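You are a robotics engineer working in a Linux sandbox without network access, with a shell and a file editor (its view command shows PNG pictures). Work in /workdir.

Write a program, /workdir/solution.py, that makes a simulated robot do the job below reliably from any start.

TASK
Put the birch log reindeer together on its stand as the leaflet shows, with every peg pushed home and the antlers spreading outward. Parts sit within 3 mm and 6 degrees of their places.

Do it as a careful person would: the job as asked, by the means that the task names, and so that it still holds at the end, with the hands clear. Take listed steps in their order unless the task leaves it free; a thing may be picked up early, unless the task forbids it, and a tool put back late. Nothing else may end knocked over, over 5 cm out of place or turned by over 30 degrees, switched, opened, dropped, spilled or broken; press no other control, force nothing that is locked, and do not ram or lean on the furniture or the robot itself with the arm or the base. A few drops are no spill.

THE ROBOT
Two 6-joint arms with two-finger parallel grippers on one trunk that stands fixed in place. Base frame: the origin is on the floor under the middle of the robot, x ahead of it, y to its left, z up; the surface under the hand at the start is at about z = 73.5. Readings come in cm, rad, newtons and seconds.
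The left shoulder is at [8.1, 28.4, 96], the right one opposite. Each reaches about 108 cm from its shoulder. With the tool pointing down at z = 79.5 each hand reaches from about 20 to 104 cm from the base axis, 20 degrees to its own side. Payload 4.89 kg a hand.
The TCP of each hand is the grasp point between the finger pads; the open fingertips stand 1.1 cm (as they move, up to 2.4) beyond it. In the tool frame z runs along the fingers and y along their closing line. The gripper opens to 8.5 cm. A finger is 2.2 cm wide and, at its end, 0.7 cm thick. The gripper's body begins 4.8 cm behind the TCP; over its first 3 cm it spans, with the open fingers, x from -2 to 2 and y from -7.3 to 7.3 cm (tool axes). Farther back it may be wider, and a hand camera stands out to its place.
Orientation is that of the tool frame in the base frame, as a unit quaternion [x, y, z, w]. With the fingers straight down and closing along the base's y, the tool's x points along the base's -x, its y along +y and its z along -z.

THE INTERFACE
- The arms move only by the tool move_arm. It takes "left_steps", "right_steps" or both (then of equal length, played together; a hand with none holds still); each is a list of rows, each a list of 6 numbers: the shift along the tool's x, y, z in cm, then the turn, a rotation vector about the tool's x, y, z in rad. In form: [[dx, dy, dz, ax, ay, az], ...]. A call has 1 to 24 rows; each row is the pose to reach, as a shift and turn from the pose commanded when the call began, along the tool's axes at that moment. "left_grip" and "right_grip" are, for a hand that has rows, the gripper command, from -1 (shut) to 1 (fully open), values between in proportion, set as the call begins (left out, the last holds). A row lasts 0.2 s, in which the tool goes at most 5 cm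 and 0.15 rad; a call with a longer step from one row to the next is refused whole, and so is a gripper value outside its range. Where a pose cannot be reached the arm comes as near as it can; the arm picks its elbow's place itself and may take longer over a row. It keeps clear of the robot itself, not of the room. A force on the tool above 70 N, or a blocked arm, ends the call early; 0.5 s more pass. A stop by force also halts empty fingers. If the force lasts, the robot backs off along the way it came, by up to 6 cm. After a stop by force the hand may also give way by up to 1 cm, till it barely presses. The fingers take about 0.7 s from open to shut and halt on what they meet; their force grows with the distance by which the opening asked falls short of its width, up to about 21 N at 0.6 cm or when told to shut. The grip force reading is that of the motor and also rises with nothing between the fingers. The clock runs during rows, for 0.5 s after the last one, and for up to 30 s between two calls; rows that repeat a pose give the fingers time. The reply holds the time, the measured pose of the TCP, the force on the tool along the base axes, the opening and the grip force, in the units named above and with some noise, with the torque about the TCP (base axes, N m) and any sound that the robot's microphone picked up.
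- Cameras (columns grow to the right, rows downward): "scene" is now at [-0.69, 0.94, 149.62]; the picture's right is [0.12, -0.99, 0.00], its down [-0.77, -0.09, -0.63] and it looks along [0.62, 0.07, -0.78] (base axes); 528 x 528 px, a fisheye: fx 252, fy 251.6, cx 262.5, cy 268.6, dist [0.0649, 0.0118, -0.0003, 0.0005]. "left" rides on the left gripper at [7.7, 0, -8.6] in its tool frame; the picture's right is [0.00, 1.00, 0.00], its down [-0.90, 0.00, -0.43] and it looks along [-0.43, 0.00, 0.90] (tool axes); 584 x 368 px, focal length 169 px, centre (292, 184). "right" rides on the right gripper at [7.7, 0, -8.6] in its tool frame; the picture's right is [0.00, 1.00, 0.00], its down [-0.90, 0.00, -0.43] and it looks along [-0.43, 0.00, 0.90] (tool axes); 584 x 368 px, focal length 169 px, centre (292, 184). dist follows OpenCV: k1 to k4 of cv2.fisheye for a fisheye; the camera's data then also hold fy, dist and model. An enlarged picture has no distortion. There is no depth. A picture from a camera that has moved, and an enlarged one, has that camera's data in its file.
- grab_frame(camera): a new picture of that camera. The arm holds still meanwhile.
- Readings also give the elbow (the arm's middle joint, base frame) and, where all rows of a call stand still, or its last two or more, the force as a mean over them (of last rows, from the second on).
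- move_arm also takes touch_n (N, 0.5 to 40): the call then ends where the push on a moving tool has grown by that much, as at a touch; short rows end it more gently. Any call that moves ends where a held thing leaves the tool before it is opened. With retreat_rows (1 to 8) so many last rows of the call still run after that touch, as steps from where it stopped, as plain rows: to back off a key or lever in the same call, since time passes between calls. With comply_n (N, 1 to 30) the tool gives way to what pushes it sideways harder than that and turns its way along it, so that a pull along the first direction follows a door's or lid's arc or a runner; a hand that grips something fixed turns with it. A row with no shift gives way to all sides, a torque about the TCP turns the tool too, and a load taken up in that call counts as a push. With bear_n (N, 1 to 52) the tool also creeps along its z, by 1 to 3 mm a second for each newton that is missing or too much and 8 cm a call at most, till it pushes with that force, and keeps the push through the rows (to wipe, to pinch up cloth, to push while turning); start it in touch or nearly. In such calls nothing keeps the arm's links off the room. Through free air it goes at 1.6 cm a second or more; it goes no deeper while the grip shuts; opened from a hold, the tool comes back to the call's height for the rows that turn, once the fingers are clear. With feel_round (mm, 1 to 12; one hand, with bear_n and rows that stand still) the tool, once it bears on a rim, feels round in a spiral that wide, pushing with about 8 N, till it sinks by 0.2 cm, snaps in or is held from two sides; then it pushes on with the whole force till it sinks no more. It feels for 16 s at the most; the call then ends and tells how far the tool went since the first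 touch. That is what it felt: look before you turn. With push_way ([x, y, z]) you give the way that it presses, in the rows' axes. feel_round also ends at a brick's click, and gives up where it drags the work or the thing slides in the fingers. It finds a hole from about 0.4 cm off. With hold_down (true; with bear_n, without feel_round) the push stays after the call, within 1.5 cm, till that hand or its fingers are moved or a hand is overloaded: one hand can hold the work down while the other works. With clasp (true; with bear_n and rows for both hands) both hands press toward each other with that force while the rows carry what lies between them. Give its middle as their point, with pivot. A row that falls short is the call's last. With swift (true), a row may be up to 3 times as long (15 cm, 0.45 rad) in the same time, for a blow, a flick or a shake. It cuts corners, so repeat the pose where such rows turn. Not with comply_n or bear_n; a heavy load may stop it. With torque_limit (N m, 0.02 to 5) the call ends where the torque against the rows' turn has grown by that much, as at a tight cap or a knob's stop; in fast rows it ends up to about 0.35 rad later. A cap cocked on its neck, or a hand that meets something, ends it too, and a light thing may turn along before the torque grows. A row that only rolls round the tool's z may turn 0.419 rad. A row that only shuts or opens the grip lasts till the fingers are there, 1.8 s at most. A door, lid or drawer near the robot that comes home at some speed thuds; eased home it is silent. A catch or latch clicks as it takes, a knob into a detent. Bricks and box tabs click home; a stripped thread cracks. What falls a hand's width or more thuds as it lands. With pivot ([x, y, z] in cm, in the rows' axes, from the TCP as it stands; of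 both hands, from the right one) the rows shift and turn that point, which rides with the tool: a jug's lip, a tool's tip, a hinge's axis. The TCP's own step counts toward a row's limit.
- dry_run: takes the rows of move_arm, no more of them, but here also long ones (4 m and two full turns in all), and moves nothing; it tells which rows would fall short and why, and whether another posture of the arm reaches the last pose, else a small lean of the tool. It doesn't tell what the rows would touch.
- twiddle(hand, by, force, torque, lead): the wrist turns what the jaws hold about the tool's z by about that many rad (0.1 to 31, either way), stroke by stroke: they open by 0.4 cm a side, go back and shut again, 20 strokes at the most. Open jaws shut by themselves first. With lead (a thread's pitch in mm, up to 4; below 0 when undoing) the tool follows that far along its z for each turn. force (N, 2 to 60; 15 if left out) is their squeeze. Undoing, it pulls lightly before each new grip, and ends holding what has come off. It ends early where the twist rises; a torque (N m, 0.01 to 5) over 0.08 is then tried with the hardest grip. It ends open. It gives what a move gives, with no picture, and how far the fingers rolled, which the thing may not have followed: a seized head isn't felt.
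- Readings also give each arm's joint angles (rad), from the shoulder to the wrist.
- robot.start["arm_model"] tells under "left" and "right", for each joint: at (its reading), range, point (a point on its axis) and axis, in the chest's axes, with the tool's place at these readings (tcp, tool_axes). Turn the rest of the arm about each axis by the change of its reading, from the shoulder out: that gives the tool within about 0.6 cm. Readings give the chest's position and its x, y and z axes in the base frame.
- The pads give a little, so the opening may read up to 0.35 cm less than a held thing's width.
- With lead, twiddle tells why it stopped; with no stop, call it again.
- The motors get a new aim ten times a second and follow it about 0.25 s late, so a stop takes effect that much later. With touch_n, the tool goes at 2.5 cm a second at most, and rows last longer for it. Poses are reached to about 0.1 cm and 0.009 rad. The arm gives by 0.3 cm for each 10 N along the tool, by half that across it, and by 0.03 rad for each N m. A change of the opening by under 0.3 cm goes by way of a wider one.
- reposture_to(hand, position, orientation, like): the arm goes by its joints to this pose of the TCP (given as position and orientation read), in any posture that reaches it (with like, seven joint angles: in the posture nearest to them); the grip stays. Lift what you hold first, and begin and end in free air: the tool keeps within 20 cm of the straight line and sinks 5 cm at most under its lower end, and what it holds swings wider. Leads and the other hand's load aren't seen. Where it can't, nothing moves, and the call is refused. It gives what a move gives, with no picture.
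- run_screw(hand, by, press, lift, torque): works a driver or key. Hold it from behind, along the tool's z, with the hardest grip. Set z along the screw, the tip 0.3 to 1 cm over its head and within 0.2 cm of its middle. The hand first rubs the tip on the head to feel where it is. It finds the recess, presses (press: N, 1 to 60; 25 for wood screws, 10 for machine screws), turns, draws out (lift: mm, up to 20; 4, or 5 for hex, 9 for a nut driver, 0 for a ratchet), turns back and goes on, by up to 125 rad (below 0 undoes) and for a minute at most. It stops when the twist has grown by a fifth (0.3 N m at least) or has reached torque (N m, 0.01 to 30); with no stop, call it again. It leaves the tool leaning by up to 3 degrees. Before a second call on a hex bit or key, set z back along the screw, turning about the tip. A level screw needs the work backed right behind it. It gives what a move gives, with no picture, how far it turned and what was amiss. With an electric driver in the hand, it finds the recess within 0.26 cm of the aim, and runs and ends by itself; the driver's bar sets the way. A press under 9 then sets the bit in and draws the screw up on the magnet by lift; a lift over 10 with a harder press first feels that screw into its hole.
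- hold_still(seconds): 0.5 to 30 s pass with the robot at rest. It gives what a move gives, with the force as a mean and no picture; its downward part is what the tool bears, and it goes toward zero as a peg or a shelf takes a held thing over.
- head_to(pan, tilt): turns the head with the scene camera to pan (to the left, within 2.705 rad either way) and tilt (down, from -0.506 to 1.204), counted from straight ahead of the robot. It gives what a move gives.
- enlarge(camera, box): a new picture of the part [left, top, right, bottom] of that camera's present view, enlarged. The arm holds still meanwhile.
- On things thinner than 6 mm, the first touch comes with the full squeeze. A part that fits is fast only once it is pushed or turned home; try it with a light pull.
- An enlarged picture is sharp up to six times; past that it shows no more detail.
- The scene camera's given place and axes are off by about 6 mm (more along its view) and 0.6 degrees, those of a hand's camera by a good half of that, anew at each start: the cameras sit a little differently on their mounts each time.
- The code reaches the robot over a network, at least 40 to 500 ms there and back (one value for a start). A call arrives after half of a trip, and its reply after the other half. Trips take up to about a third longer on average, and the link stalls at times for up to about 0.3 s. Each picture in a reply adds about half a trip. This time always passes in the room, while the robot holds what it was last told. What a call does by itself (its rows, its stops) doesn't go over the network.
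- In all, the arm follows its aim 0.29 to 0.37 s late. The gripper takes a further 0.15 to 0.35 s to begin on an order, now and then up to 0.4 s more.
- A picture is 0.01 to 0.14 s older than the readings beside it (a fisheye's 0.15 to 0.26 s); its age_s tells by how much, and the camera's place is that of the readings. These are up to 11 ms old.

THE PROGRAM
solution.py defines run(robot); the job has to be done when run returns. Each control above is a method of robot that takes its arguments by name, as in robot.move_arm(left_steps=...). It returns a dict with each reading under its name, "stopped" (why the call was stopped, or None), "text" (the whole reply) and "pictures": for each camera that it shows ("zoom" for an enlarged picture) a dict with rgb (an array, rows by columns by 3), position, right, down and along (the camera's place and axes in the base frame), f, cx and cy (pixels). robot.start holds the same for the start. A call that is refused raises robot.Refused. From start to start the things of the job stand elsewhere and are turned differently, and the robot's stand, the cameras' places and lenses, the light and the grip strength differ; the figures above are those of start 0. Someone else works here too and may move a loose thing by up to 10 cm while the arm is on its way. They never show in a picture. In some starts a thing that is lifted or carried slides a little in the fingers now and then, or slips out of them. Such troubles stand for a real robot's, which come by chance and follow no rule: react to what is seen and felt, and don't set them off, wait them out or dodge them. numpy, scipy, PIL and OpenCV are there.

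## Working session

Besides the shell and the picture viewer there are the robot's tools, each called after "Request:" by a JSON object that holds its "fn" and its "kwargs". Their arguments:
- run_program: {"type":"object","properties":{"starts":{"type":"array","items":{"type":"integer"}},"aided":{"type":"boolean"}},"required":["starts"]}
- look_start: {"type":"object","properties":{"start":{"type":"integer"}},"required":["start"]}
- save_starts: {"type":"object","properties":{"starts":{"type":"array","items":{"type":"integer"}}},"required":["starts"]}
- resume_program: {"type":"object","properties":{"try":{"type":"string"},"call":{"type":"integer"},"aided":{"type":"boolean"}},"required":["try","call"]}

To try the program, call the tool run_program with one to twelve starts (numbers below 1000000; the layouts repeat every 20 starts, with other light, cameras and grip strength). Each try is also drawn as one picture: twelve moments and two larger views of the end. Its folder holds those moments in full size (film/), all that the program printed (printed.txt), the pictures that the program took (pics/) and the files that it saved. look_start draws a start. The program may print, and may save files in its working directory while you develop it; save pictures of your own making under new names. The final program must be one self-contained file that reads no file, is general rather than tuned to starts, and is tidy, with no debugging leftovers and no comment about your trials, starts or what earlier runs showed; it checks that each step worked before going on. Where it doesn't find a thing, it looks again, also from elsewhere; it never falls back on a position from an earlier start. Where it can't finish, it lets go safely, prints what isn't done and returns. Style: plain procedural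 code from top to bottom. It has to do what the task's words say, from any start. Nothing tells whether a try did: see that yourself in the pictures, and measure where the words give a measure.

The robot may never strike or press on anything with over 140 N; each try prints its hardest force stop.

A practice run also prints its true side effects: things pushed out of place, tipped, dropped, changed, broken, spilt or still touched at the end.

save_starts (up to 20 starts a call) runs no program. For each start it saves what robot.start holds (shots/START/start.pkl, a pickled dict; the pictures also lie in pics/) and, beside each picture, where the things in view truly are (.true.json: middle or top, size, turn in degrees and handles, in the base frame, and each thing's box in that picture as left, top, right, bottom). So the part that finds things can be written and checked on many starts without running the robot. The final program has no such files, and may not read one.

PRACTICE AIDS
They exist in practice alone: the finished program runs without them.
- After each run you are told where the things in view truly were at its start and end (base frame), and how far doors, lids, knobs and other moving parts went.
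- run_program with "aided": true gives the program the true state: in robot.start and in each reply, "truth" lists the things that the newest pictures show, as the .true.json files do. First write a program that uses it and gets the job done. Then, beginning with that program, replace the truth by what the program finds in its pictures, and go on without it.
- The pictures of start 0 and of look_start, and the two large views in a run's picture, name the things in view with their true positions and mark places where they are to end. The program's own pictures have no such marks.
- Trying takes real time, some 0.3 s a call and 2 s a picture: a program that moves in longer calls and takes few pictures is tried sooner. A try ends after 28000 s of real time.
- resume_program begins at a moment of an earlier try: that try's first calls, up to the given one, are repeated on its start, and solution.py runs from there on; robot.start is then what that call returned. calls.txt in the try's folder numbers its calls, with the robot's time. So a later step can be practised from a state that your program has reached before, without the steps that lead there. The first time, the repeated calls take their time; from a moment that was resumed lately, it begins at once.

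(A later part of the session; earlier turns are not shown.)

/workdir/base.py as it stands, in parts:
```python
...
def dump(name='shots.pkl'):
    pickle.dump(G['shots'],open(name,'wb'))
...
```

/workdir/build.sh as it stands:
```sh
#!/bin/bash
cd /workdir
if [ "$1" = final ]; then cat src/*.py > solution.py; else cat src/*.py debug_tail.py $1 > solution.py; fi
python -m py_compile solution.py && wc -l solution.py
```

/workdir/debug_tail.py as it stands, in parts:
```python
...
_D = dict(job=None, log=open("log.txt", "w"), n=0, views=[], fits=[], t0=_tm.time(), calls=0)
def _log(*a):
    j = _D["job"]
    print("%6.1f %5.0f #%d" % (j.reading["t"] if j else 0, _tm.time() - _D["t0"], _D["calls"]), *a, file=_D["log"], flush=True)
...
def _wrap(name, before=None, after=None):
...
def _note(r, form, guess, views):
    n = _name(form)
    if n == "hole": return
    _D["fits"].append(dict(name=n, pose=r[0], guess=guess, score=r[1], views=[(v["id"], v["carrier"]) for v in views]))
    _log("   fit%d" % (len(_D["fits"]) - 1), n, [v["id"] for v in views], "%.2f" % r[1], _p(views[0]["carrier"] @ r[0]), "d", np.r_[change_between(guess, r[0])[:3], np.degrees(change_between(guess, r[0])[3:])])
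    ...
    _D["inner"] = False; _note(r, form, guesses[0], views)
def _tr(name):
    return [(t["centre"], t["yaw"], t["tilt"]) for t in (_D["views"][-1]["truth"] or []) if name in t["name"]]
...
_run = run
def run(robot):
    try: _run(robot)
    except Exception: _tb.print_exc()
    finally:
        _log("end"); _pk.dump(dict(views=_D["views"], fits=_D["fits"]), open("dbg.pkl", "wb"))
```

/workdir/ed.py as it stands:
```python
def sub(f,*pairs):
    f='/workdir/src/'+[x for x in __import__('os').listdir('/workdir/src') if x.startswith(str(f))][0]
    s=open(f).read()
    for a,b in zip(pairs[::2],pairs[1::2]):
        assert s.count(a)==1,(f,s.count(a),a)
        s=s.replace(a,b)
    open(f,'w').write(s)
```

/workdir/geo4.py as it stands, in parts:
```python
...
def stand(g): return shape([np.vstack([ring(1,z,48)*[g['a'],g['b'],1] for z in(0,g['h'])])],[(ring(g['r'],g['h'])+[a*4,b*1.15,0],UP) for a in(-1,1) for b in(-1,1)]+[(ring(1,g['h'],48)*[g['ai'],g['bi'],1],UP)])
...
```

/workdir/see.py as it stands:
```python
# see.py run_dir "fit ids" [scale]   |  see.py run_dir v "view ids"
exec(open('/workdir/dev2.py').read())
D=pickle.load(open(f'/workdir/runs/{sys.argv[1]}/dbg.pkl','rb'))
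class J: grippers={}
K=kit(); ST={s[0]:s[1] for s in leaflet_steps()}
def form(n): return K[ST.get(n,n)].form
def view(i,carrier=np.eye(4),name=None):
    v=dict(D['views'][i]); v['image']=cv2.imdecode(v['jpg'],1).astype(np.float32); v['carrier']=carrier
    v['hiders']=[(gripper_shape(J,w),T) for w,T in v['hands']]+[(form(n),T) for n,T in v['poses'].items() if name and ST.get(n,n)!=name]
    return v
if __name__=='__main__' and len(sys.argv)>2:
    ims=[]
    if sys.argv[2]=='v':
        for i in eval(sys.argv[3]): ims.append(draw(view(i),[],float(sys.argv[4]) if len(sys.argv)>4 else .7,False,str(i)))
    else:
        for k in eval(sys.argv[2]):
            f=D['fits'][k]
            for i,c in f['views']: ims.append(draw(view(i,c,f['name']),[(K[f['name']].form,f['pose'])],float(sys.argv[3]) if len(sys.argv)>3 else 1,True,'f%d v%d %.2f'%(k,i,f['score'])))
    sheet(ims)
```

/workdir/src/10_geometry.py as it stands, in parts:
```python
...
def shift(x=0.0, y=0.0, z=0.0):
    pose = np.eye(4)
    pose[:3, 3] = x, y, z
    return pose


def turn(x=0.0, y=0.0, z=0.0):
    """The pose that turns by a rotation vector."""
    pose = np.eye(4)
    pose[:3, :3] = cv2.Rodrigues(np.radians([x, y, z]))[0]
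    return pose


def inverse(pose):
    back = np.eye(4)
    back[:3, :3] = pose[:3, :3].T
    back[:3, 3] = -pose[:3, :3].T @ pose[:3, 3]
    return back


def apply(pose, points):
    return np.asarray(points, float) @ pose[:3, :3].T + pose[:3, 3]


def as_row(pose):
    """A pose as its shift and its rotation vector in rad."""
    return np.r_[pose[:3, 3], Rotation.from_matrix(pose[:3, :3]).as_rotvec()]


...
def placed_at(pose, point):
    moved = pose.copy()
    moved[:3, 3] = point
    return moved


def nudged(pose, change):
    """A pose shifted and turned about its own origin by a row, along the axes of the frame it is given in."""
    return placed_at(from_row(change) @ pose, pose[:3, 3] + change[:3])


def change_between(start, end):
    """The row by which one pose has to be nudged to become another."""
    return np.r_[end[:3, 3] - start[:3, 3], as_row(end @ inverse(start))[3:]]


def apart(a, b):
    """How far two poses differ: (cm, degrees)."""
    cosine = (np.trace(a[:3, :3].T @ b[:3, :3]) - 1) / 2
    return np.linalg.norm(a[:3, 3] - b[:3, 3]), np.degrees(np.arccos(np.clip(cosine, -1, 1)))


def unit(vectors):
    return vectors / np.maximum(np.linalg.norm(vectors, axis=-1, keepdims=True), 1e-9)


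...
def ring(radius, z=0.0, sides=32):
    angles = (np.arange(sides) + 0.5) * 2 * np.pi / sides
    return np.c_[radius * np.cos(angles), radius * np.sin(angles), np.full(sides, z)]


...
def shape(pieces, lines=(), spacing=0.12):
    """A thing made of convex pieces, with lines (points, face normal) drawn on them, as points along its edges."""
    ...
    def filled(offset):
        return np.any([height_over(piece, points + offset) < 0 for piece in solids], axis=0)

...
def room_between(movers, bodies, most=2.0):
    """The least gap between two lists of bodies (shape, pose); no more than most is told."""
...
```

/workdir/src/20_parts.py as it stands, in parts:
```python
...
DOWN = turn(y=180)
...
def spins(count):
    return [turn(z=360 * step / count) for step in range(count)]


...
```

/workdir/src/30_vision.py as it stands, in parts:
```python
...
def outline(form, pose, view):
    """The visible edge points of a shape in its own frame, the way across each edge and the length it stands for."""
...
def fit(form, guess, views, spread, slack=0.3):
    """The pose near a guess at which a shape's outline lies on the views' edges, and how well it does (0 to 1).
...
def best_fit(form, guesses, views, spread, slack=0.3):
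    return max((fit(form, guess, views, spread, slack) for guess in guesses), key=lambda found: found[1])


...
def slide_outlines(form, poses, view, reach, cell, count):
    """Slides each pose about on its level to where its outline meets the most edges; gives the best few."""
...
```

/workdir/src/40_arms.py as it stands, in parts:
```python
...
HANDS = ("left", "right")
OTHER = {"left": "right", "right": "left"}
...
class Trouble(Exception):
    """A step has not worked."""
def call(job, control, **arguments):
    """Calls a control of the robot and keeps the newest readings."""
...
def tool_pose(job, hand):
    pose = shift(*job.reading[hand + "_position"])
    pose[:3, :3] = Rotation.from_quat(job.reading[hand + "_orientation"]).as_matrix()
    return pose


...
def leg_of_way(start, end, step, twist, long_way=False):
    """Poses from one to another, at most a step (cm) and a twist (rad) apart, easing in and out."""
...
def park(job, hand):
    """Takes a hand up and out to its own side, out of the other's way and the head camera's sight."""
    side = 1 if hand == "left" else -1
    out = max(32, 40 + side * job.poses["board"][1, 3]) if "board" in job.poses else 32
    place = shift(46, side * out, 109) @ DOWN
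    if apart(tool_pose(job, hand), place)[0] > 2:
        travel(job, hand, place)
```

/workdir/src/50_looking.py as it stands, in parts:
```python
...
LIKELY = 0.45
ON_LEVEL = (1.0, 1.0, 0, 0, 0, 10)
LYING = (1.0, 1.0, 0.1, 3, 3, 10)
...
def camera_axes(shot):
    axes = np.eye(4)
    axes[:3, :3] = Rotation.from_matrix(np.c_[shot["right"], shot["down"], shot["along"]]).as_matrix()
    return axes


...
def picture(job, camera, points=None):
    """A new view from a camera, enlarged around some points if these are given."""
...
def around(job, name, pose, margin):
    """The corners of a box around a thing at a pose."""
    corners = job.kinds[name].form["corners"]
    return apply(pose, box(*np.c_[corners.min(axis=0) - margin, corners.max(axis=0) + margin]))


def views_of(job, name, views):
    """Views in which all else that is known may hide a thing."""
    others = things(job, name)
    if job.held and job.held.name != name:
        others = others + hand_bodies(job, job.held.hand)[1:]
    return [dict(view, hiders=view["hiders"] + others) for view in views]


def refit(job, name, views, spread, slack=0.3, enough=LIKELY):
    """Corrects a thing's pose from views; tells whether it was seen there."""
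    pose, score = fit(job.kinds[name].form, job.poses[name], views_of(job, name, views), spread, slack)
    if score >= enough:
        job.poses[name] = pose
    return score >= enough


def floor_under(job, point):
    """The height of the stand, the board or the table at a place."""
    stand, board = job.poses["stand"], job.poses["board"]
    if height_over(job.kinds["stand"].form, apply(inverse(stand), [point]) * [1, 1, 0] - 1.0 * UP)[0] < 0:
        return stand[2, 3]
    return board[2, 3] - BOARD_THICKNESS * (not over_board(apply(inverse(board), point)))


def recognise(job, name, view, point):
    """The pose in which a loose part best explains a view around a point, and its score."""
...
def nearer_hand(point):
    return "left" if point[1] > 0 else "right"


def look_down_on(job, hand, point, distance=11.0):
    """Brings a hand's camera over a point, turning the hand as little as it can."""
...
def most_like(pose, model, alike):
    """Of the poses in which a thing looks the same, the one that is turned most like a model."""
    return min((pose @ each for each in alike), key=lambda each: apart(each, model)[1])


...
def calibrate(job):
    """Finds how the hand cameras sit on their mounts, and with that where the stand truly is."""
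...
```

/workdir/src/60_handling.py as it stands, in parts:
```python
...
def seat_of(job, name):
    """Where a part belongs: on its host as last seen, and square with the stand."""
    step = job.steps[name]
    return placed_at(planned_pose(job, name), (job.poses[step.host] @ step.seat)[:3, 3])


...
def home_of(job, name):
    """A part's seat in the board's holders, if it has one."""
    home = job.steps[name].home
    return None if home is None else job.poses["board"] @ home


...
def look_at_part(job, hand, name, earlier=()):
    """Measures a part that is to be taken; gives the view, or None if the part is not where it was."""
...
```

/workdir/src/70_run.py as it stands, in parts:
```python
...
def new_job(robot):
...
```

```bash
cd /workdir && cat > /tmp/e1.py <<'EOF'
from ed import sub
sub(40,'''    while poses:
        now = tool_pose(job, hand)
        distance, twist = apart(now, job.aims[hand])
        back = inverse(now if distance < 1.0 and twist < 2.0 else job.aims[hand])
        now_poses, poses = poses[:20], poses[20:]
        if poses:
            back = inverse(job.aims[hand]) if distance > 0.15 else back
        rows = [as_row(back @ pose).tolist() for pose in now_poses]
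        stopped = call(job, "move_arm", **{hand + "_steps": rows}, **options)["stopped"]
        job.aims[hand] = tool_pose(job, hand) if stopped else now_poses[-1]
        if stopped:
            return stopped
    return None
''','''    poses = [tool_pose(job, hand)] + poses
    for first in range(0, len(poses) - 1, 20):
        rows = [as_row(inverse(poses[first]) @ pose).tolist() for pose in poses[first + 1:first + 21]]
        stopped = call(job, "move_arm", **{hand + "_steps": rows}, **options)["stopped"]
        if stopped:
            return stopped
    return None
''')
sub(50,'''placed_at(camera_axes(shot), shot["position"] + job.head_offset)''','''job.head_error @ placed_at(camera_axes(shot), shot["position"])''',
'''    floor = shift(point[0], point[1], floor_under(job, point))
    best = (None, 0.0)
    for rests, spread in ((sort.rests[:1], ON_LEVEL), (sort.rests[1:], LYING)):
        if rests and best[1] < SURE + 0.1:
            poses = [floor @ spin @ rest for rest in rests for spin in spins(36)]
            guesses = slide_outlines(sort.form, poses, view, 3.0, 0.3, 6)
            if guesses:
                pose, score = best_fit(sort.form, guesses, [view], spread)
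                best = (pose, score) if score > best[1] + 0.03 else best
    return best
''','''    reach = max(3.0, 0.7 * sort.form["radius"])
    floors = {floor_under(job, place) for place in point + ring(reach, sides=8)}
    best = (None, 0.0)
    for rests, spread in ((sort.rests[:1], ON_LEVEL), (sort.rests[1:], LYING)):
        for floor in sorted(floors, reverse=True):
            if not rests or best[1] >= CLEAR:
                break
            poses = [shift(*point[:2], floor) @ spin @ rest for rest in rests for spin in spins(36)]
            for guess in slide_outlines(sort.form, poses, view, reach, reach / 10, 6):
                pose, score = fit(sort.form, guess, [view], spread, reach / 10)
                if score > best[1] + 0.02 and abs(floor_under(job, apply(pose, sort.middle)) - floor) < 0.1 \\
                        and share_in_sight(sort.form, pose, view) > 0.5:
                    best = (pose, score)
    return best
''',
'''SURE = 0.55''','''CLEAR = 0.62
SURE = 0.55''',
'''def seek_with(job, name, camera, wide, tries=5):
    """Looks for a loose part in a camera's wide view and enlarges likely spots; tells whether it was found."""
    sort = job.kinds[name]
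    wide, = views_of(job, name, [wide])
    height, size = (sort.rests[0] @ shift(*sort.middle))[2, 3], sort.form["radius"]
''','''def seek_with(job, name, camera, tries):
    """Enlarges the spots of a camera's view that have a part's tint; gives poses it may lie in, the likeliest first."""
    sort = job.kinds[name]
    wide, = views_of(job, name, [picture(job, camera)])
    height, size = (sort.rests[0] @ shift(*sort.middle))[2, 3], sort.form["radius"]
    found = []
''',
'''        pose, score = recognise(job, name, close, point)
        if score >= SURE:
            job.poses[name] = pose
            return True
    return False
''','''        found.append(recognise(job, name, close, point))
        if found[-1][1] >= CLEAR:
            break
    return [pose for pose, score in sorted(found, key=lambda entry: -entry[1]) if score >= LIKELY]
''',
'''def seek(job, name):
    """Finds a loose part anew: with the head camera, and failing that with the hand cameras over the board."""
    job.poses.pop(name, None)
    for hand in HANDS:
        park(job, hand)
    if seek_with(job, name, "scene", picture(job, "scene")):
        return
    for x, y in product((-30, -10, 30, 10), (-10, 8)):
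        point = apply(job.poses["board"], [x, y, 0])
        hand = nearer_hand(point)
        park(job, OTHER[hand])
        look_down_on(job, hand, point, 26.0)
        if seek_with(job, name, hand, picture(job, hand), tries=3):
            return
    raise Trouble(f"the {name} is nowhere to be seen")


def find_fixtures(job):
    """Finds the stand, the board with its holders and the leaflet with the head camera; gives its view."""''','''def find_fixtures(job):
    """Finds the stand, the board with its holders and the leaflet with the head camera."""''',
'''job.kinds["stand"].alike)
            return view
''','''job.kinds["stand"].alike)
            return
''',
'''    job.head_offset = stand[:3, 3] - job.poses["stand"][:3, 3]
    job.poses = {name: shift(*job.head_offset) @ pose for name, pose in job.poses.items()}
    job.poses["stand"] = stand
''','''    job.head_error = stand @ inverse(job.poses["stand"])
    job.poses = {name: job.head_error @ pose for name, pose in job.poses.items()}


def measure_fixtures(job):
    """Measures the board and the leaflet with the hand cameras, and corrects the head camera by the board."""
    views = []
    for hand, side in zip(HANDS, (1, -1)):
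        look_down_on(job, hand, job.poses["stand"][:3, 3] + [0, 20 * side, 0], 20.0)
        views.append(picture(job, hand))
        park(job, hand)
    for name in ("board", "leaflet"):
        form, guess = job.kinds[name].form, job.poses[name]
        guesses = [pose for view in views for pose in slide_outlines(form, [guess], view, 2.4, 0.3, 1)]
        job.poses[name], score = best_fit(form, guesses + [guess], views_of(job, name, views), ON_LEVEL, 0.6)
        if score < LIKELY:
            raise Trouble(f"the hand cameras cannot make out the {name}")
    board, wide = job.poses["board"], views_of(job, "board", [picture(job, "scene")])
    seen, score = fit(job.kinds["board"].form, board, wide, (0.7, 0.7, 0.7, 0.7, 0.7, 0.7), 0.8)
    if score >= LIKELY:
        job.head_error = board @ inverse(seen) @ job.head_error
''')
sub(30,'''def edge_normals(''','''def share_in_sight(form, pose, view):
    """How much of a shape's outline is not hidden by other bodies."""
    return outline(form, pose, view)[2].sum() / (outline(form, pose, dict(view, hiders=[]))[2].sum() + 1e-6)


def edge_normals(''')
sub(60,'''def seat_it_is_in(job, name):
    """The holder or the place on the reindeer that a part's peg is in, or None if it lies loose."""
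    pose, step = job.poses[name], job.steps[name]
    seats = [home_of(job, name), seat_of(job, name) if step.host == "stand" or step.host in job.mounted else None]
    for seat in seats:
        if seat is not None:
            distance, twist = apart(most_like(pose, seat, job.kinds[name].alike), seat)
            if distance < job.kinds[name].peg and twist < 20:
                return seat
    return None
''','''def seats_for(job, name):
    """The seats that a part can be in by now."""
    host = job.steps[name].host
    seats = [seat_of(job, name) if host == "stand" or host in job.mounted else None, home_of(job, name)]
    return [seat for seat in seats if seat is not None]


def seat_it_is_in(job, name):
    """The holder or the place on the reindeer that a part's peg is in, or None if it lies loose."""
    for seat in seats_for(job, name):
        distance, twist = apart(most_like(job.poses[name], seat, job.kinds[name].alike), seat)
        if distance < job.kinds[name].peg and twist < 20:
            return seat
    return None
''',
'''def close_in_on(job, hand, name):
    """Looks at a part and its neighbours from above; seeks it if it is not where it was. Gives a view of it."""
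    for _ in range(3):
        if name not in job.poses:
            seek(job, name)
        park(job, OTHER[hand])
        look_down_on(job, hand, apply(job.poses[name], job.kinds[name].middle))
        wide = picture(job, hand)
        for other in ("board", "leaflet", *job.steps):
            if other in job.poses and other != name and other not in job.mounted and \\
                    room_between([(job.kinds[name].form, job.poses[name])], [(job.kinds[other].form, job.poses[other])], 9) < 9:
                refit(job, other, [wide], (0.3, 0.3, 0, 0, 0, 0.5), 0.4, SURE)
        view = look_at_part(job, hand, name)
        if view is not None:
            return view
        del job.poses[name]
        seek_with(job, name, hand, wide, tries=2)
    raise Trouble(f"the {name} cannot be made out from close by")


def pick(job, hand, name, seat):
    """Takes a part so that it can go into a seat, and lifts it clear. Gives the alike turn it is to go in with."""
    sort = job.kinds[name]
    views = [close_in_on(job, hand, name)]
''','''def whereabouts(job, name):
    """Poses that a part may be in: as last seen and near there, in its seats, and wherever a camera finds it."""
    last = job.poses.pop(name, None)
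    if last is not None:
        yield last
        yield from seek_with(job, name, nearer_hand(last[:3, 3]), 2)
    yield from seats_for(job, name)
    for hand in HANDS:
        park(job, hand)
    yield from seek_with(job, name, "scene", 5)
    for x, y in product((-10, 10, -30, 30), (-10, 8)):
        point = apply(job.poses["board"], [x, y, 0])
        park(job, OTHER[nearer_hand(point)])
        look_down_on(job, nearer_hand(point), point, 26.0)
        yield from seek_with(job, name, nearer_hand(point), 3)


def close_in_on(job, name):
    """Finds a part and measures it and its neighbours from close above. Gives the hand that looks and its view."""
    form = job.kinds[name].form
    for pose in whereabouts(job, name):
        job.poses[name], hand = pose, nearer_hand(pose[:3, 3])
        park(job, OTHER[hand])
        look_down_on(job, hand, apply(pose, job.kinds[name].middle))
        view = look_at_part(job, hand, name)
        if view is None:
            del job.poses[name]
            continue
        near = [other for other in job.steps if other in job.poses and other != name and not seat_it_is_in(job, other) is not None
                and room_between([(form, job.poses[name])], [(job.kinds[other].form, job.poses[other])], 9) < 9]
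        for other in near:
            refit(job, other, [picture(job, hand, around(job, other, job.poses[other], 2.0))], ON_LEVEL, 0.5, SURE)
        return hand, view
    raise Trouble(f"the {name} is nowhere to be seen")


def pick(job, name, seat):
    """Takes a part so that it can go into a seat, and lifts it clear. Gives the alike turn it is to go in with."""
    sort = job.kinds[name]
    hand, *views = close_in_on(job, name)
'''.replace("not seat_it_is_in(job, other) is not None","seat_it_is_in(job, other) is None"),
'''def mount(job, hand, name):''','''def mount(job, name):''','''pick(job, hand, name, seat_of(job, name))''','''pick(job, name, seat_of(job, name))''')
sub(70,'''head_offset=np.zeros(3)''','''head_error=np.eye(4)''','''    job = SimpleNamespace(robot''','''    return SimpleNamespace(robot''','''    job.aims = {hand: tool_pose(job, hand) for hand in HANDS}
    return job
''','',
'''    wide = find_fixtures(job)
    for name, step in job.steps.items():
        if step.home is not None:
            job.poses[name] = home_of(job, name)
    for name, step in job.steps.items():
        if step.home is None:
            seek_with(job, name, "scene", wide)
    calibrate(job)
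''','''    find_fixtures(job)
    calibrate(job)
    measure_fixtures(job)
    job.poses.update({name: home_of(job, name) for name, step in job.steps.items() if step.home is not None})
    for name in ("body", "head", "neck"):
        for pose in seek_with(job, name, "scene", 4)[:1]:
            job.poses[name] = pose
''',
'''                if name not in job.poses:
                    seek(job, name)
                mount(job, nearer_hand(job.poses[name][:3, 3]), name)
''','''                mount(job, name)
''')
EOF
PYTHONPATH=. python /tmp/e1.py
python - <<'EOF'
s=open('/workdir/debug_tail.py').read()
s=s.replace('''def _tr(name):''','''def _before_rec(*a): _D["inner"] = True
def _after_rec(r, job, name, view, point):
    _D["inner"] = False
    if r[0] is None: _log("   rec none", name, view["id"], point)
    else: _note(r, job.kinds[name].form, placed_at(r[0], point), [view])
_wrap("recognise", before=_before_rec, after=_after_rec)
def _save(job, name):
    st = {k: getattr(job, k) for k in vars(job) if k not in ("robot", "reading", "settled", "kinds", "grippers", "steps")}
    st["cams"] = {c: dict(p, rgb=np.zeros(p["rgb"].shape[:2] + (0,), np.uint8)) for c, p in job.robot.start["pictures"].items()}
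    _pk.dump(st, open("state_%d.pkl" % _D["calls"], "wb"))
_wrap("mount", before=_save)
def _tr(name):''')
s=s.replace('''    try: _run(robot)''','''    if "_STATE" in globals():
        def resumed(job):
            st = _pk.loads(__import__("base64").b64decode(_STATE)); _D["calls"] = _CALL
            class R:
                start = dict(robot.start, pictures=st.pop("cams"))
                def __getattr__(s, k): return getattr(robot, k)
            vars(job).update(st); job.robot = R(); job.reading = robot.hold_still(seconds=0.5)
        globals().update(survey=resumed, read_arm=lambda *a: None)
    try: _run(robot)''')
open('/workdir/debug_tail.py','w').write(s)
open('/workdir/res.sh','w').write('''#!/bin/bash
cd /workdir
python -c "
import base64;print('_CALL=$2\\n_STATE=',base64.b64encode(open('runs/$1/state_$2.pkl','rb').read()))" > /tmp/state.py
./build.sh /tmp/state.py
''')
open('/workdir/lg','w').write('''#!/bin/bash
# lg RUN [from-pattern] [all]
f=/workdir/runs/$1/log.txt
if [ -n "$3" ]; then g=' pic '; else g=' pic \\| move \\| park '; fi
sed -n "/${2:-.}/,\\$p" $f | grep -v "$g" | sed 's/  */ /g; s/\\[ /[/g; s/ \\]/]/g' | cut -c1-200
''')
EOF
chmod +x res.sh lg
python - <<'EOF'
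import sys; sys.path.insert(0,'/workdir')
from ed import sub
sub(70,'''    for name in job.steps:
        for attempt''','''    for name in [name for name in job.steps if name not in job.mounted]:
        for attempt''')
EOF
./build.sh; python see.py 010_start0 v "[21,42]" 1.4
```

```text
1480 solution.py
```

Request:
{"fn": "run_program", "kwargs": {"starts": [0,5], "aided": true}}

```text
start 0: the program ran to its end; ended at 358 s after 270 calls; force stops 0; side effects: deer body is still touched; picture: runs/011_start0/film.png
truly, at the start (base frame, cm): birch leg middle [49.6, -7.5, 79.0], turned -90.0 degrees; birch leg middle [49.6, -12.5, 79.0], turned -90.0 degrees; birch leg middle [49.6, -17.5, 79.0], turned -90.0 degrees; birch leg middle [49.6, -22.5, 79.0], turned -90.0 degrees; birch log body middle [55.6, 41.9, 77.4], turned 66.0 degrees; reindeer neck middle [30.6, -27.6, 76.6], turned 95.0 degrees; birch log head middle [46.3, 27.2, 76.0], turned 121.0 degrees; antler middle [33.4, -15.5, 78.3], turned 90.0 degrees; antler middle [37.7, -20.5, 78.3], turned -90.0 degrees; reindeer nose middle [35.5, 41.2, 76.7], turned 90.0 degrees; leaflet middle [67.9, 10.0, 87.7], turned -90.0 degrees; oval log stand middle [42.5, 10.0, 75.4], turned -90.0 degrees; reindeer project board middle [49.3, 10.0, 75.6], turned -90.0 degrees
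truly, at the end (base frame, cm): birch leg middle [43.7, 14.0, 79.4], turned -89.0 degrees; birch leg middle [43.7, 6.0, 79.4], turned -90.0 degrees; birch leg middle [41.4, 14.0, 79.4], turned -90.0 degrees; birch leg middle [41.4, 6.0, 79.4], turned -91.0 degrees; birch log body middle [55.7, 41.9, 79.4], turned 66.0 degrees; reindeer neck middle [30.6, -27.6, 76.6], turned 95.0 degrees; birch log head middle [46.3, 27.2, 76.0], turned 121.0 degrees; antler middle [33.4, -15.5, 78.3], turned 90.0 degrees; antler middle [37.7, -20.5, 78.3], turned -90.0 degrees; reindeer nose middle [35.5, 41.2, 76.7], turned 91.0 degrees; reindeer project board middle [49.3, 10.0, 75.6], turned -90.0 degrees; leaflet middle [67.9, 10.0, 87.7], turned -90.0 degrees; oval log stand middle [42.5, 10.0, 75.4], turned -90.0 degrees
Trying again: there is no free way for the left hand.
Stopping: there is no free way for the left hand.
Not done: body, neck, head, first antler, second antler, nose.

start 5: the program ran to its end; ended at 544 s after 352 calls; force stops 0; side effects: deer neck is still touched; picture: runs/011_start5/film.png
truly, at the start (base frame, cm): birch leg middle [54.5, -12.5, 79.0], turned -90.0 degrees; birch leg middle [54.5, -17.5, 79.0], turned -90.0 degrees; birch leg middle [54.5, -22.5, 79.0], turned -90.0 degrees; birch leg middle [54.5, -27.5, 79.0], turned -90.0 degrees; birch log body middle [52.0, 24.9, 77.4], turned -14.0 degrees; reindeer neck middle [43.9, -8.3, 76.6], turned 91.0 degrees; birch log head middle [35.8, -6.2, 76.0], turned 28.0 degrees; antler middle [38.4, -20.5, 78.3], turned 90.0 degrees; antler middle [42.7, -25.5, 78.3], turned -90.0 degrees; reindeer nose middle [40.6, 36.2, 76.7], turned 90.0 degrees; leaflet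 middle [72.9, 5.0, 87.7], turned -90.0 degrees; oval log stand middle [47.6, 5.0, 75.4], turned -90.0 degrees; reindeer project board middle [54.3, 5.0, 75.6], turned -90.0 degrees; big lime striped ribbon spool middle [84.8, -54.0, 76.8], turned -90.0 degrees
truly, at the end (base frame, cm): birch leg middle [48.7, 9.0, 79.4], turned -90.0 degrees; birch leg middle [48.7, 1.0, 79.4], turned -91.0 degrees; birch leg middle [46.4, 9.0, 79.4], turned -89.0 degrees; birch leg middle [46.4, 1.0, 79.4], turned -91.0 degrees; birch log body middle [47.5, 4.6, 85.4], turned -90.0 degrees; reindeer neck middle [47.7, 9.3, 90.2], turned 90.0 degrees; birch log head middle [35.8, -6.2, 76.0], turned 28.0 degrees; antler middle [38.4, -20.5, 78.3], turned 90.0 degrees; antler middle [42.7, -25.5, 78.3], turned -90.0 degrees; reindeer nose middle [40.6, 36.2, 76.7], turned 100.0 degrees; oval log stand middle [47.5, 5.0, 75.4], turned -90.0 degrees; reindeer project board middle [54.3, 5.0, 75.6], turned -90.0 degrees; leaflet middle [72.9, 5.0, 87.7], turned -90.0 degrees
Trying again: the neck does not go in.
Stopping: the neck does not go in.
Not done: neck, head, first antler, second antler, nose.
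```

```bash
cd /workdir && ./lg 011_start0 calib | head -40; echo; ./lg 011_start0 "mount body"; echo; ./lg 011_start5 "mount body" | head -60
```

```text
 73.6 111 #61 calib [0.38 -0.34 0.32 0.19 -0.07 0.12 -0.12 0.08 0.33 0.63 0.13 -0.05 1.04 0.16 0.01 -0.43] rms 0.23 [0.41 0.45 0.5 0.24 0.26 0.69 0.22 0.56 0.42 0.18]
 73.6 111 #61 look_down_on left
 80.4 120 #67 look_down_on right
 87.1 132 #73 fit15 board [13, 14] 0.78 [42.63 9.99 74.41 -0. -0. -90.09] d [0.27 -0.18 -0. -0. -0. -0.05]
 87.1 133 #73 fit16 leaflet [13, 14] 0.71 [58.77 9.98 74.41 -0. 0. -90.02] d [0.18 0.01 0. -0. -0. 0.09]
 87.1 139 #74 fit17 board [15] 0.75 [43.36 10.22 73.09 -0.29 0.4 -90.11] d [0.73 0.23 -1.32 0.06 0.44 -0.02]
 87.1 139 #74 seek_with body scene
 87.1 156 #76 fit18 body [17] 0.26 [24.96 44.01 75.86 37.93 47.33 87.57] d [-0.55 -1.12 -0.7 0. 0. 0.]
 87.1 170 #77 fit19 body [18] 0.79 [55.61 41.57 74.41 -0. -0. 66.05] d [1.34 0.76 -2.15 0. 0. 0.]
 87.1 170 #77 seek_with head scene
 87.1 182 #79 fit20 head [20] 0.37 [24.02 41.81 75.55 -52.24 30.14 -53.83] d [-1.65 -3.59 -0.56 0. 0. 0.]
 87.1 191 #80 fit21 head [21] 0.84 [46.43 27.22 74.41 -0. -0. 120.79] d [0.05 0.62 -1.7 0. 0. 0.]
 87.1 191 #80 seek_with neck scene
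 87.1 198 #82 fit22 neck [23] 0.75 [30.6 -27.62 75.44 -0. -0. 8.09] d [0.57 -0.05 -1.2 0. 0. 0.]
 87.1 198 #82 mount leg 1
 87.1 198 #82 pick leg 1
 87.1 198 #82 close_in_on leg 1
 87.1 198 #82 look_down_on right
 119.6 207 #86 fit23 leg [24] 0.80 [49.57 -7.5 76.01 0.2 -0.38 -90.09] d [-0.03 0.02 -0. -0.11 -0.37 -0.]
 125.0 215 #91 fit24 leg [25] 0.72 [49.57 -7.51 76.01 0.2 -0.38 -90.09] d [0. -0.02 -0. 0. -0. 0.]
 125.0 216 #91 fit25 leg [24, 25] 0.78 [49.56 -7.51 75.93 -0.11 -0.07 -90.15] d [-0.01 -0.01 -0.08 0. 0.4 -0.06]
 129.6 222 #94 fit26 leg [26] 0.85 [49.55 -7.47 75.93 -0.11 -0.07 -90.15] d [-0. 0.03 -0. 0. 0. 0.]
 129.6 222 #94 fit27 leg [24, 26] 0.79 [49.53 -7.48 75.91 -0.26 0.23 -91.] d [-0.02 0.03 -0.02 0.09 0.29 -0.85]
 135.4 231 #97 push_home
 138.0 235 #99 watch left
 142.7 246 #104 fit28 leg [27, 28] 0.65 [43.78 14.03 79.48 0.7 -0.83 -90.31] d [-0. 0.01 -0.12 -0.02 -0.81 0.34]
 142.7 247 #104 fit29 stand [27, 28] 0.67 [42.55 10. 76.39 0.19 0.02 -90.] d [-0.01 -0. -0.02 0.13 -0.1 0.02]
 145.9 253 #108 fit30 leg [29, 30] 0.69 [43.68 13.93 78.76 -0.51 0.13 -89.49] d [-0.01 -0.01 0.03 0.16 0.34 -0.82]
 145.9 254 #108 fit31 stand [29, 30] 0.67 [42.55 10. 76.37 0.15 -0.01 -90.01] d [-0.01 0. -0.01 -0.04 0. -0.01]
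 151.7 268 #113 fit32 leg [31, 32] 0.69 [43.67 14.05 77.37 0.69 -0.2 -90.1] d [-0. 0.01 -0.01 -0.05 -0.34 -0.28]
 155.9 278 #118 fit33 leg [33, 34] 0.68 [43.71 13.98 78.79 0.14 -0.37 -90.11] d [0.01 -0. 0.01 -0.04 0.11 -0.]
 155.9 279 #118 fit34 stand [33, 34] 0.67 [42.55 10.02 76.36 0.18 -0.06 -89.96] d [0. 0.02 -0.02 -0.01 -0.05 0.04]
 163.5 295 #123 fit35 leg [35, 36] 0.73 [43.73 14.03 76.44 0.66 -0.31 -89.37] d [-0.02 -0. -0.04 0.14 -0.3 -0.24]
 163.5 295 #123 let_go
 169.8 306 #128 fit36 leg [37, 38] 0.72 [43.72 13.99 76.41 0.29 -0.2 -89.36] d [-0. -0.05 -0.03 -0.21 0.27 -0.04]
 169.8 306 #128 sits leg 1 True [0.03 0.02 0.05 0.16 -0.01 0.61] plan [0.03 0.02 0.05 0.16 -0.01 0.61]
 169.8 306 #128 mount leg 2
 169.8 306 #128 pick leg 2
 169.8 306 #128 close_in_on leg 2
 173.4 309 #130 look_down_on right

 330.5 581 #252 mount body
 330.5 581 #252 pick body
 330.5 581 #252 close_in_on body
 335.1 586 #254 look_down_on left
 338.6 593 #258 fit73 body [76] 0.67 [55.5 41.61 74.41 -0. -0. 66.13] d [-0.11 0.04 -2.1 0. 0. 0.]
 338.6 596 #259 fit74 head [77] 0.81 [46.31 27.19 74.41 -0. 0. 120.95] d [-0.12 -0.03 0. -0. -0. 0.15]
 347.4 603 #264 fit75 body [78] 0.70 [55.49 41.63 74.41 -0. -0. 66.07] d [-0.02 0.02 -0. -0. -0. -0.06]
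 347.4 603 #264 fit76 body [76, 78] 0.77 [55.56 41.6 74.42 -1.05 -0.68 66.1] d [0.05 -0.02 0.02 -0.48 -1.08 -0.02]
 352.2 608 #267 fit77 body [79] 0.79 [55.56 41.6 74.42 -1.05 -0.68 66.07] d [0.01 0.01 -0. -0. 0. -0.03]
 352.2 609 #267 fit78 body [76, 79] 0.80 [55.55 41.59 74.42 -1.08 -0.56 66.06] d [-0. -0.01 -0. -0.09 0.08 -0.04]
 356.8 616 #269 push_home
 356.8 619 #270 dry left hand would fall short: row 11, 12 (row 11: joint 6 at its end (1 is at the shoulder); short by 0.2 cm and 1.518 rad; another posture of the arm reaches the last pose)
 356.8 619 #270 !! push_home there is no free way for the left hand
 356.8 619 #270 !! mount there is no free way for the left hand
 356.8 619 #270 !! mount there is no free way for the left hand
 356.8 619 #270 end

 355.5 561 #230 mount body
 355.5 561 #230 pick body
 355.5 561 #230 close_in_on body
 361.2 566 #232 look_down_on left
 364.6 574 #236 fit65 body [66] 0.77 [51.62 25.01 74.4 -0. 0. -14.36] d [-0.03 0. -2.1 0. 0. 0.]
 372.7 583 #241 fit66 body [67] 0.78 [51.6 25.02 74.4 -0. -0. -14.32] d [-0.02 0.01 0. -0. -0. 0.04]
 372.7 583 #241 fit67 body [66, 67] 0.81 [51.61 24.97 74.41 -0.84 -0.06 -14.33] d [-0.01 -0.04 0.01 -0.84 0.04 0.02]
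 378.2 589 #244 fit68 body [68] 0.84 [51.59 24.96 74.41 -0.84 -0.06 -14.27] d [-0.01 -0. 0. -0. -0. 0.07]
 378.2 589 #244 fit69 body [66, 68] 0.82 [51.61 24.95 74.41 -0.95 -0.13 -14.3] d [0. -0.01 -0. -0.12 -0.06 0.03]
 383.4 596 #246 push_home
 388.0 601 #248 watch right
 393.4 612 #253 fit70 body [69, 70] 0.77 [47.61 5. 85.31 0.95 -0.45 -90.] d [0.04 0.03 0.01 -0.49 0.39 -0.13]
 393.4 612 #253 fit71 stand [69, 70] 0.81 [47.58 4.99 76.36 0.36 -0.06 -90.03] d [0.01 0. 0.01 0.29 -0.26 0.17]
 398.1 621 #257 fit72 body [71, 72] 0.78 [47.49 5. 84.74 0.5 -0.1 -90.01] d [-0. -0. -0.01 0.02 -0.06 0.]
 398.1 621 #257 fit73 stand [71, 72] 0.80 [47.58 4.99 76.37 0.49 -0.09 -89.95] d [0.01 0. 0. 0.06 -0.1 0.07]
 407.4 640 #262 fit74 body [73, 74] 0.77 [47.5 4.97 82.43 0.42 0.01 -90.04] d [0.02 -0. -0.01 0.06 0.11 0.01]
 407.4 640 #262 let_go
 415.5 652 #267 fit75 body [75, 76] 0.78 [47.52 4.97 82.39 -0.31 0.4 -90.33] d [0.03 -0.01 -0.04 -0.18 0.56 -0.43]
 415.5 652 #267 sits body True [-0. -0.02 0.02 -0.82 -0.2 -0.37] plan [-0. -0.02 0.02 -0.82 -0.2 -0.37]
 415.5 652 #267 mount neck
 415.5 652 #267 pick neck
 415.5 652 #267 close_in_on neck
 421.5 657 #269 look_down_on right
 425.2 664 #273 fit76 neck [77] 0.72 [43.86 -8.3 75.43 -0. 0. -89.27] d [-0.1 0.02 -1.15 0. 0. 0.]
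 425.2 667 #274 fit77 head [78] 0.75 [35.81 -6.21 74.4 -0. -0. 28.11] d [-0.01 0.01 -0. -0. 0. 0.01]
 434.3 676 #279 fit78 neck [79] 0.59 [43.86 -8.29 75.43 -0. 0. -89.15] d [0. 0. -0. -0. 0. 0.12]
 434.3 676 #279 fit79 neck [77, 79] 0.79 [44.02 -8.35 75.26 1.01 -2.56 -88.31] d [0.16 -0.06 -0.17 -0.98 -2.28 0.94]
 440.0 682 #282 fit80 neck [80] 0.74 [44.11 -8.37 75.26 1.01 -2.56 -88.36] d [0.09 -0.02 0. 0. -0. -0.05]
 440.0 682 #282 fit81 neck [77, 80] 0.75 [44.03 -8.35 75.21 0.97 -2.19 -89.33] d [0.01 -0. -0.05 0.23 0.26 -1.01]
 444.5 687 #284 push_home
 448.3 693 #286 watch left
 455.0 707 #291 fit82 neck [81, 82] 0.58 [47.49 9.3 90.11 1.29 1.1 -90.19] d [0.1 0.04 -0.29 -1.11 0.81 0.25]
 455.0 716 #291 fit83 neck [81, 82] 0.66 [47.16 9.25 90.04 -5.36 6.45 -89.37] d [1.55 -0.08 -0.16 1.58 22.03 -0.25]
 455.0 717 #291 fit84 body [81, 82] 0.73 [47.51 4.94 82.37 -0.56 0.23 -90.28] d [-0.01 -0.03 -0.02 -0.27 0.05 0.04]
 469.0 736 #295 fit85 neck [83, 84] 0.63 [47.57 9.27 89.1 0.79 -1.38 -90.67] d [-0.04 -0.03 -0.04 0.39 -1.08 0.62]
 469.0 736 #295 fit86 body [83, 84] 0.76 [47.5 4.94 82.34 -0.49 0.02 -90.36] d [-0.01 0. -0.03 -0.09 -0.18 -0.07]
 475.9 752 #300 fit87 neck [85, 86] 0.65 [47.49 9.18 87.73 -0.75 1.04 -89.99] d [0.06 -0.02 0.04 0.41 1.47 -0.02]
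 481.4 763 #305 fit88 neck [87, 88] 0.64 [47.55 9.33 89.09 1.89 -1.44 -90.18] d [-0.07 0.02 -0.03 -0.44 -1.54 0.2]
 481.4 763 #305 fit89 body [87, 88] 0.75 [47.52 4.93 82.35 -0.44 -0.02 -90.32] d [0.02 -0.01 0.01 0.01 -0.06 0.04]
 488.6 780 #310 fit90 neck [89, 90] 0.69 [47.49 9.25 87.74 -0.1 0.74 -90.08] d [0.04 0. 0.04 0.18 1.11 -0.14]
 494.2 793 #315 fit91 neck [91, 92] 0.64 [47.54 9.28 89.09 0.76 -0.85 -89.97] d [-0.01 0. -0.03 -0.09 -0.64 -0.09]
 494.2 793 #315 fit92 body [91, 92] 0.76 [47.54 4.94 82.36 -0.4 0.04 -90.37] d [0.03 0.01 0.01 0.06 0.01 -0.05]
 501.1 810 #320 fit93 neck [93, 94] 0.66 [47.5 9.19 87.74 -0.74 0.66 -90.] d [0.04 -0.01 0.02 0.25 0.92 0.04]
 506.8 822 #325 fit94 neck [95, 96] 0.64 [47.65 9.23 89.14 1.33 -0.77 -89.5] d [-0.02 0.02 -0.01 -0.25 -0.65 -0.51]
 506.8 822 #325 fit95 body [95, 96] 0.75 [47.54 4.93 82.35 -0.38 0.07 -90.34] d [-0. -0.01 -0. 0.03 0.01 0.03]
 514.1 839 #330 fit96 neck [97, 98] 0.64 [47.49 9.31 87.73 -0.51 0.76 -89.06] d [0.05 -0.01 0.03 0.3 1.06 -1.1]
 519.7 851 #335 fit97 neck [99, 100] 0.65 [47.62 9.14 89.16 1.17 -1.05 -91.07] d [-0.06 -0.03 -0.06 0.17 -0.71 1.29]
 519.7 851 #335 fit98 body [99, 100] 0.76 [47.55 4.97 82.35 -0.36 -0.01 -90.44] d [0.01 0.04 -0. -0.03 -0.07 -0.1]
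 526.9 867 #340 fit99 neck [101, 102] 0.66 [47.73 9.3 87.77 1.31 -0.14 -90.06] d [-0.01 0.02 0.04 -0.34 -0.48 0.05]
 532.7 878 #345 fit100 neck [103, 104] 0.63 [47.62 9.39 89.14 1.82 -1.04 -90.14] d [-0.04 0.03 -0.02 -0.57 -1.29 0.11]
 532.7 879 #345 fit101 body [103, 104] 0.76 [47.54 4.96 82.34 -0.4 0.01 -90.45] d [-0.01 -0.01 -0.01 -0.02 0.04 -0.01]
 539.8 892 #350 fit102 neck [105, 106] 0.68 [47.48 9.31 87.73 -0.98 1. -89.49] d [0.06 -0.01 0.02 0.44 1.69 -0.18]
 544.1 898 #352 !! push_home the neck does not go in
 544.1 898 #352 !! mount the neck does not go in
 544.1 898 #352 !! mount the neck does not go in
 544.1 898 #352 end
```

```bash
cd /workdir && ./lg 011_start0 "#108" all | head -16; echo; ./lg 011_start5 "#295" all | head -22;  python see.py 011_start5 "[85,86,90]" 1.3
```

```text
 145.9 253 #108 fit30 leg [29, 30] 0.69 [43.68 13.93 78.76 -0.51 0.13 -89.49] d [-0.01 -0.01 0.03 0.16 0.34 -0.82]
 145.9 254 #108 fit31 stand [29, 30] 0.67 [42.55 10. 76.37 0.15 -0.01 -90.01] d [-0.01 0. -0.01 -0.04 0. -0.01]
 148.3 257 #109 move right 4 {'touch_n': 3} [43.69 14. 83.75 0.46 0.11 1.26] F [-0.9, 1.1, 0.8] w 1.6 
 150.6 261 #110 move right 15 {'touch_n': 5} [43.7 13.99 83.4 0.46 0.11 0.34] F [0.1, -0.4, 0.0] w 1.6 STOP stopped in row 8 (right hand): the force on the tool changed by as much as was asked; the co
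 151.7 268 #113 fit32 leg [31, 32] 0.69 [43.67 14.05 77.37 0.69 -0.2 -90.1] d [-0. 0.01 -0.01 -0.05 -0.34 -0.28]
 153.9 272 #114 move right 4 {} [43.6 14. 84.52 0.34 0.11 0.34] F [0.7, 0.8, -0.7] w 1.6 
 154.8 274 #115 move right 1 {} [43.71 13.92 84.82 -0.11 0.11 0.46] F [0.2, 0.8, -0.4] w 1.6 
 155.9 278 #118 fit33 leg [33, 34] 0.68 [43.71 13.98 78.79 0.14 -0.37 -90.11] d [0.01 -0. 0.01 -0.04 0.11 -0.]
 155.9 279 #118 fit34 stand [33, 34] 0.67 [42.55 10.02 76.36 0.18 -0.06 -89.96] d [0. 0.02 -0.02 -0.01 -0.05 0.04]
 158.4 281 #119 move right 4 {'touch_n': 3} [43.7 14. 83.79 0.34 0.57 0.34] F [0.6, 0.3, -0.1] w 1.6 
 162.4 289 #120 move right 15 {'touch_n': 5} [43.69 13.99 82.45 0.46 0.11 0.92] F [-0.3, 0.1, 0.5] w 1.6 STOP stopped in row 15 (right hand): the force on the tool changed by as much as was asked; the
 163.5 295 #123 fit35 leg [35, 36] 0.73 [43.73 14.03 76.44 0.66 -0.31 -89.37] d [-0.02 -0. -0.04 0.14 -0.3 -0.24]
 163.5 295 #123 let_go
 165.5 299 #124 move right 1 {'right_grip': -0.24705882352941178} [43.69 14. 82.45 -0.11 0.11 0.92] F [0.0, -0.2, 0.1] w 3.17 
 168.7 302 #125 move right 9 {'touch_n': 5} [43.7 13.89 87.97 0.46 0.11 0.92] F [0.2, 1.1, -0.3] w 3.17 
 169.8 306 #128 fit36 leg [37, 38] 0.72 [43.72 13.99 76.41 0.29 -0.2 -89.36] d [-0. -0.05 -0.03 -0.21 0.27 -0.04]

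 469.0 736 #295 fit85 neck [83, 84] 0.63 [47.57 9.27 89.1 0.79 -1.38 -90.67] d [-0.04 -0.03 -0.04 0.39 -1.08 0.62]
 469.0 736 #295 fit86 body [83, 84] 0.76 [47.5 4.94 82.34 -0.49 0.02 -90.36] d [-0.01 0. -0.03 -0.09 -0.18 -0.07]
 472.3 739 #296 move right 4 {'touch_n': 3} [47.48 9.29 90.98 1.03 -7.47 -13.79] F [-0.7, 0.4, -0.4] w 2.31 
 474.6 744 #297 move right 14 {'touch_n': 5} [47.53 9.27 90.77 1.03 -7.47 -13.79] F [-0.7, -0.2, 2.0] w 2.31 STOP stopped in row 7 (right hand): the force on the tool changed by as much as was asked; 
 475.9 752 #300 fit87 neck [85, 86] 0.65 [47.49 9.18 87.73 -0.75 1.04 -89.99] d [0.06 -0.02 0.04 0.41 1.47 -0.02]
 479.0 757 #301 move right 4 {} [47.53 9.21 91.89 1.15 -7.47 -13.67] F [0.9, -0.3, -0.8] w 2.31 
 480.1 758 #302 move right 1 {} [47.44 9.33 92.04 1.38 -9.2 -13.68] F [0.3, 0.8, -0.1] w 2.31 
 481.4 763 #305 fit88 neck [87, 88] 0.64 [47.55 9.33 89.09 1.89 -1.44 -90.18] d [-0.07 0.02 -0.03 -0.44 -1.54 0.2]
 481.4 763 #305 fit89 body [87, 88] 0.75 [47.52 4.93 82.35 -0.44 -0.02 -90.32] d [0.02 -0.01 0.01 0.01 -0.06 0.04]
 485.0 767 #306 move right 4 {'touch_n': 3} [47.59 9.2 90.99 1.26 -7.59 -13.22] F [-0.3, 0.4, -0.1] w 2.31 
 487.3 771 #307 move right 14 {'touch_n': 5} [47.48 9.24 90.76 1.15 -7.58 -13.79] F [-0.4, 0.0, 1.7] w 2.31 STOP stopped in row 7 (right hand): the force on the tool changed by as much as was asked; t
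 488.6 780 #310 fit90 neck [89, 90] 0.69 [47.49 9.25 87.74 -0.1 0.74 -90.08] d [0.04 0. 0.04 0.18 1.11 -0.14]
 491.7 785 #311 move right 4 {} [47.49 9.24 91.88 1.15 -7.58 -13.79] F [-0.8, -0.2, 0.0] w 2.31 
 492.9 787 #312 move right 1 {} [47.48 9.28 92.06 1.03 -8.51 -13.68] F [0.1, 0.1, 0.4] w 2.31 
 494.2 793 #315 fit91 neck [91, 92] 0.64 [47.54 9.28 89.09 0.76 -0.85 -89.97] d [-0.01 0. -0.03 -0.09 -0.64 -0.09]
 494.2 793 #315 fit92 body [91, 92] 0.76 [47.54 4.94 82.36 -0.4 0.04 -90.37] d [0.03 0.01 0.01 0.06 0.01 -0.05]
 497.5 796 #316 move right 4 {'touch_n': 3} [47.6 9.16 91.05 1.38 -8.05 -13.69] F [0.2, -0.9, 0.4] w 2.31 
 499.8 801 #317 move right 14 {'touch_n': 5} [47.53 9.2 90.75 0.92 -7.7 -13.67] F [-0.5, 0.2, 0.9] w 2.31 STOP stopped in row 8 (right hand): the force on the tool changed by as much as was asked; the
 501.1 810 #320 fit93 neck [93, 94] 0.66 [47.5 9.19 87.74 -0.74 0.66 -90.] d [0.04 -0.01 0.02 0.25 0.92 0.04]
 504.3 815 #321 move right 4 {} [47.51 9.14 91.86 0.92 -7.7 -13.67] F [0.1, 0.5, -0.3] w 2.31 
 505.4 817 #322 move right 1 {} [47.56 9.21 92.13 1.38 -9.2 -13.68] F [-0.1, 0.7, 0.0] w 2.31 
 506.8 822 #325 fit94 neck [95, 96] 0.64 [47.65 9.23 89.14 1.33 -0.77 -89.5] d [-0.02 0.02 -0.01 -0.25 -0.65 -0.51]
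```

View /workdir/pics/a.png

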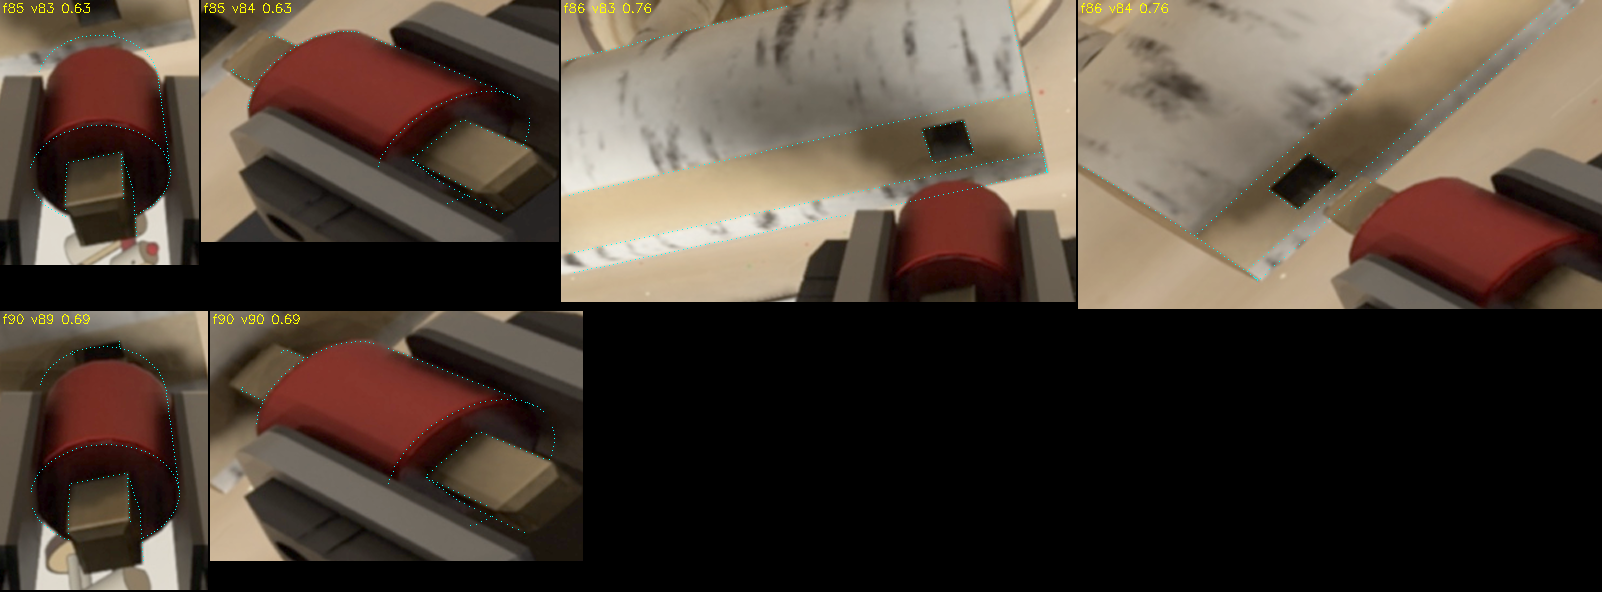

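```bash
cd /workdir && python - <<'EOF'
from ed import sub
sub(10,'''    flush = filled(0.03 * unit(first - 2 * second)) | filled(0.03 * unit(second - 2 * first))
''','''    flush = np.any([filled(0.04 * unit(beyond - bend[:, None] * face) - 0.015 * face)
                    for face, beyond in ((first, second), (second, first))], axis=0)
''')
EOF
cat > /tmp/x.py <<'EOF'

def run(robot):
    job=new_job(robot); h="right"
    aim=tool_pose(job,h)
    def go(poses,tag,**o):
        nonlocal aim
        r=robot.move_arm(right_steps=[as_row(inverse(aim)@p).tolist() for p in poses],**o); job.reading=r; aim=poses[-1]
        e=change_between(aim,tool_pose(job,h)); job.reading=robot.hold_still(seconds=.5); e2=change_between(aim,tool_pose(job,h))
        print(tag,np.r_[e[:3],np.degrees(e[3:])],np.r_[e2[:3],np.degrees(e2[3:])])
    T=shift(45,0,92)@turn(z=20)@DOWN
    go(leg_of_way(aim,T,4.5,.14),"far")
    rng=np.random.default_rng(0)
    for k in range(4):
        T=nudged(T,np.r_[rng.normal(0,.06,2),0,rng.normal(0,.01,3)])
        go(leg_of_way(aim,shift(z=-1)@T,.4,.08),"down",touch_n=3)
        go([shift(z=-1-.1*i)@T for i in range(1,5)],"slow",touch_n=5)
        go([shift(z=-1.4-.3*i)@T for i in range(1,4)],"fast",touch_n=5)
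        go([T],"up1")
    for d in (.03,.06,.09,.12,.15,.2): go([shift(x=d)@aim],"x%.2f"%d)
    print(robot.move_arm(right_steps=[[0,0,0,0,0,0]]*2,bear_n=5,feel_round=2)["text"])
EOF
./build.sh /tmp/x.py
```

```text
1501 solution.py
```

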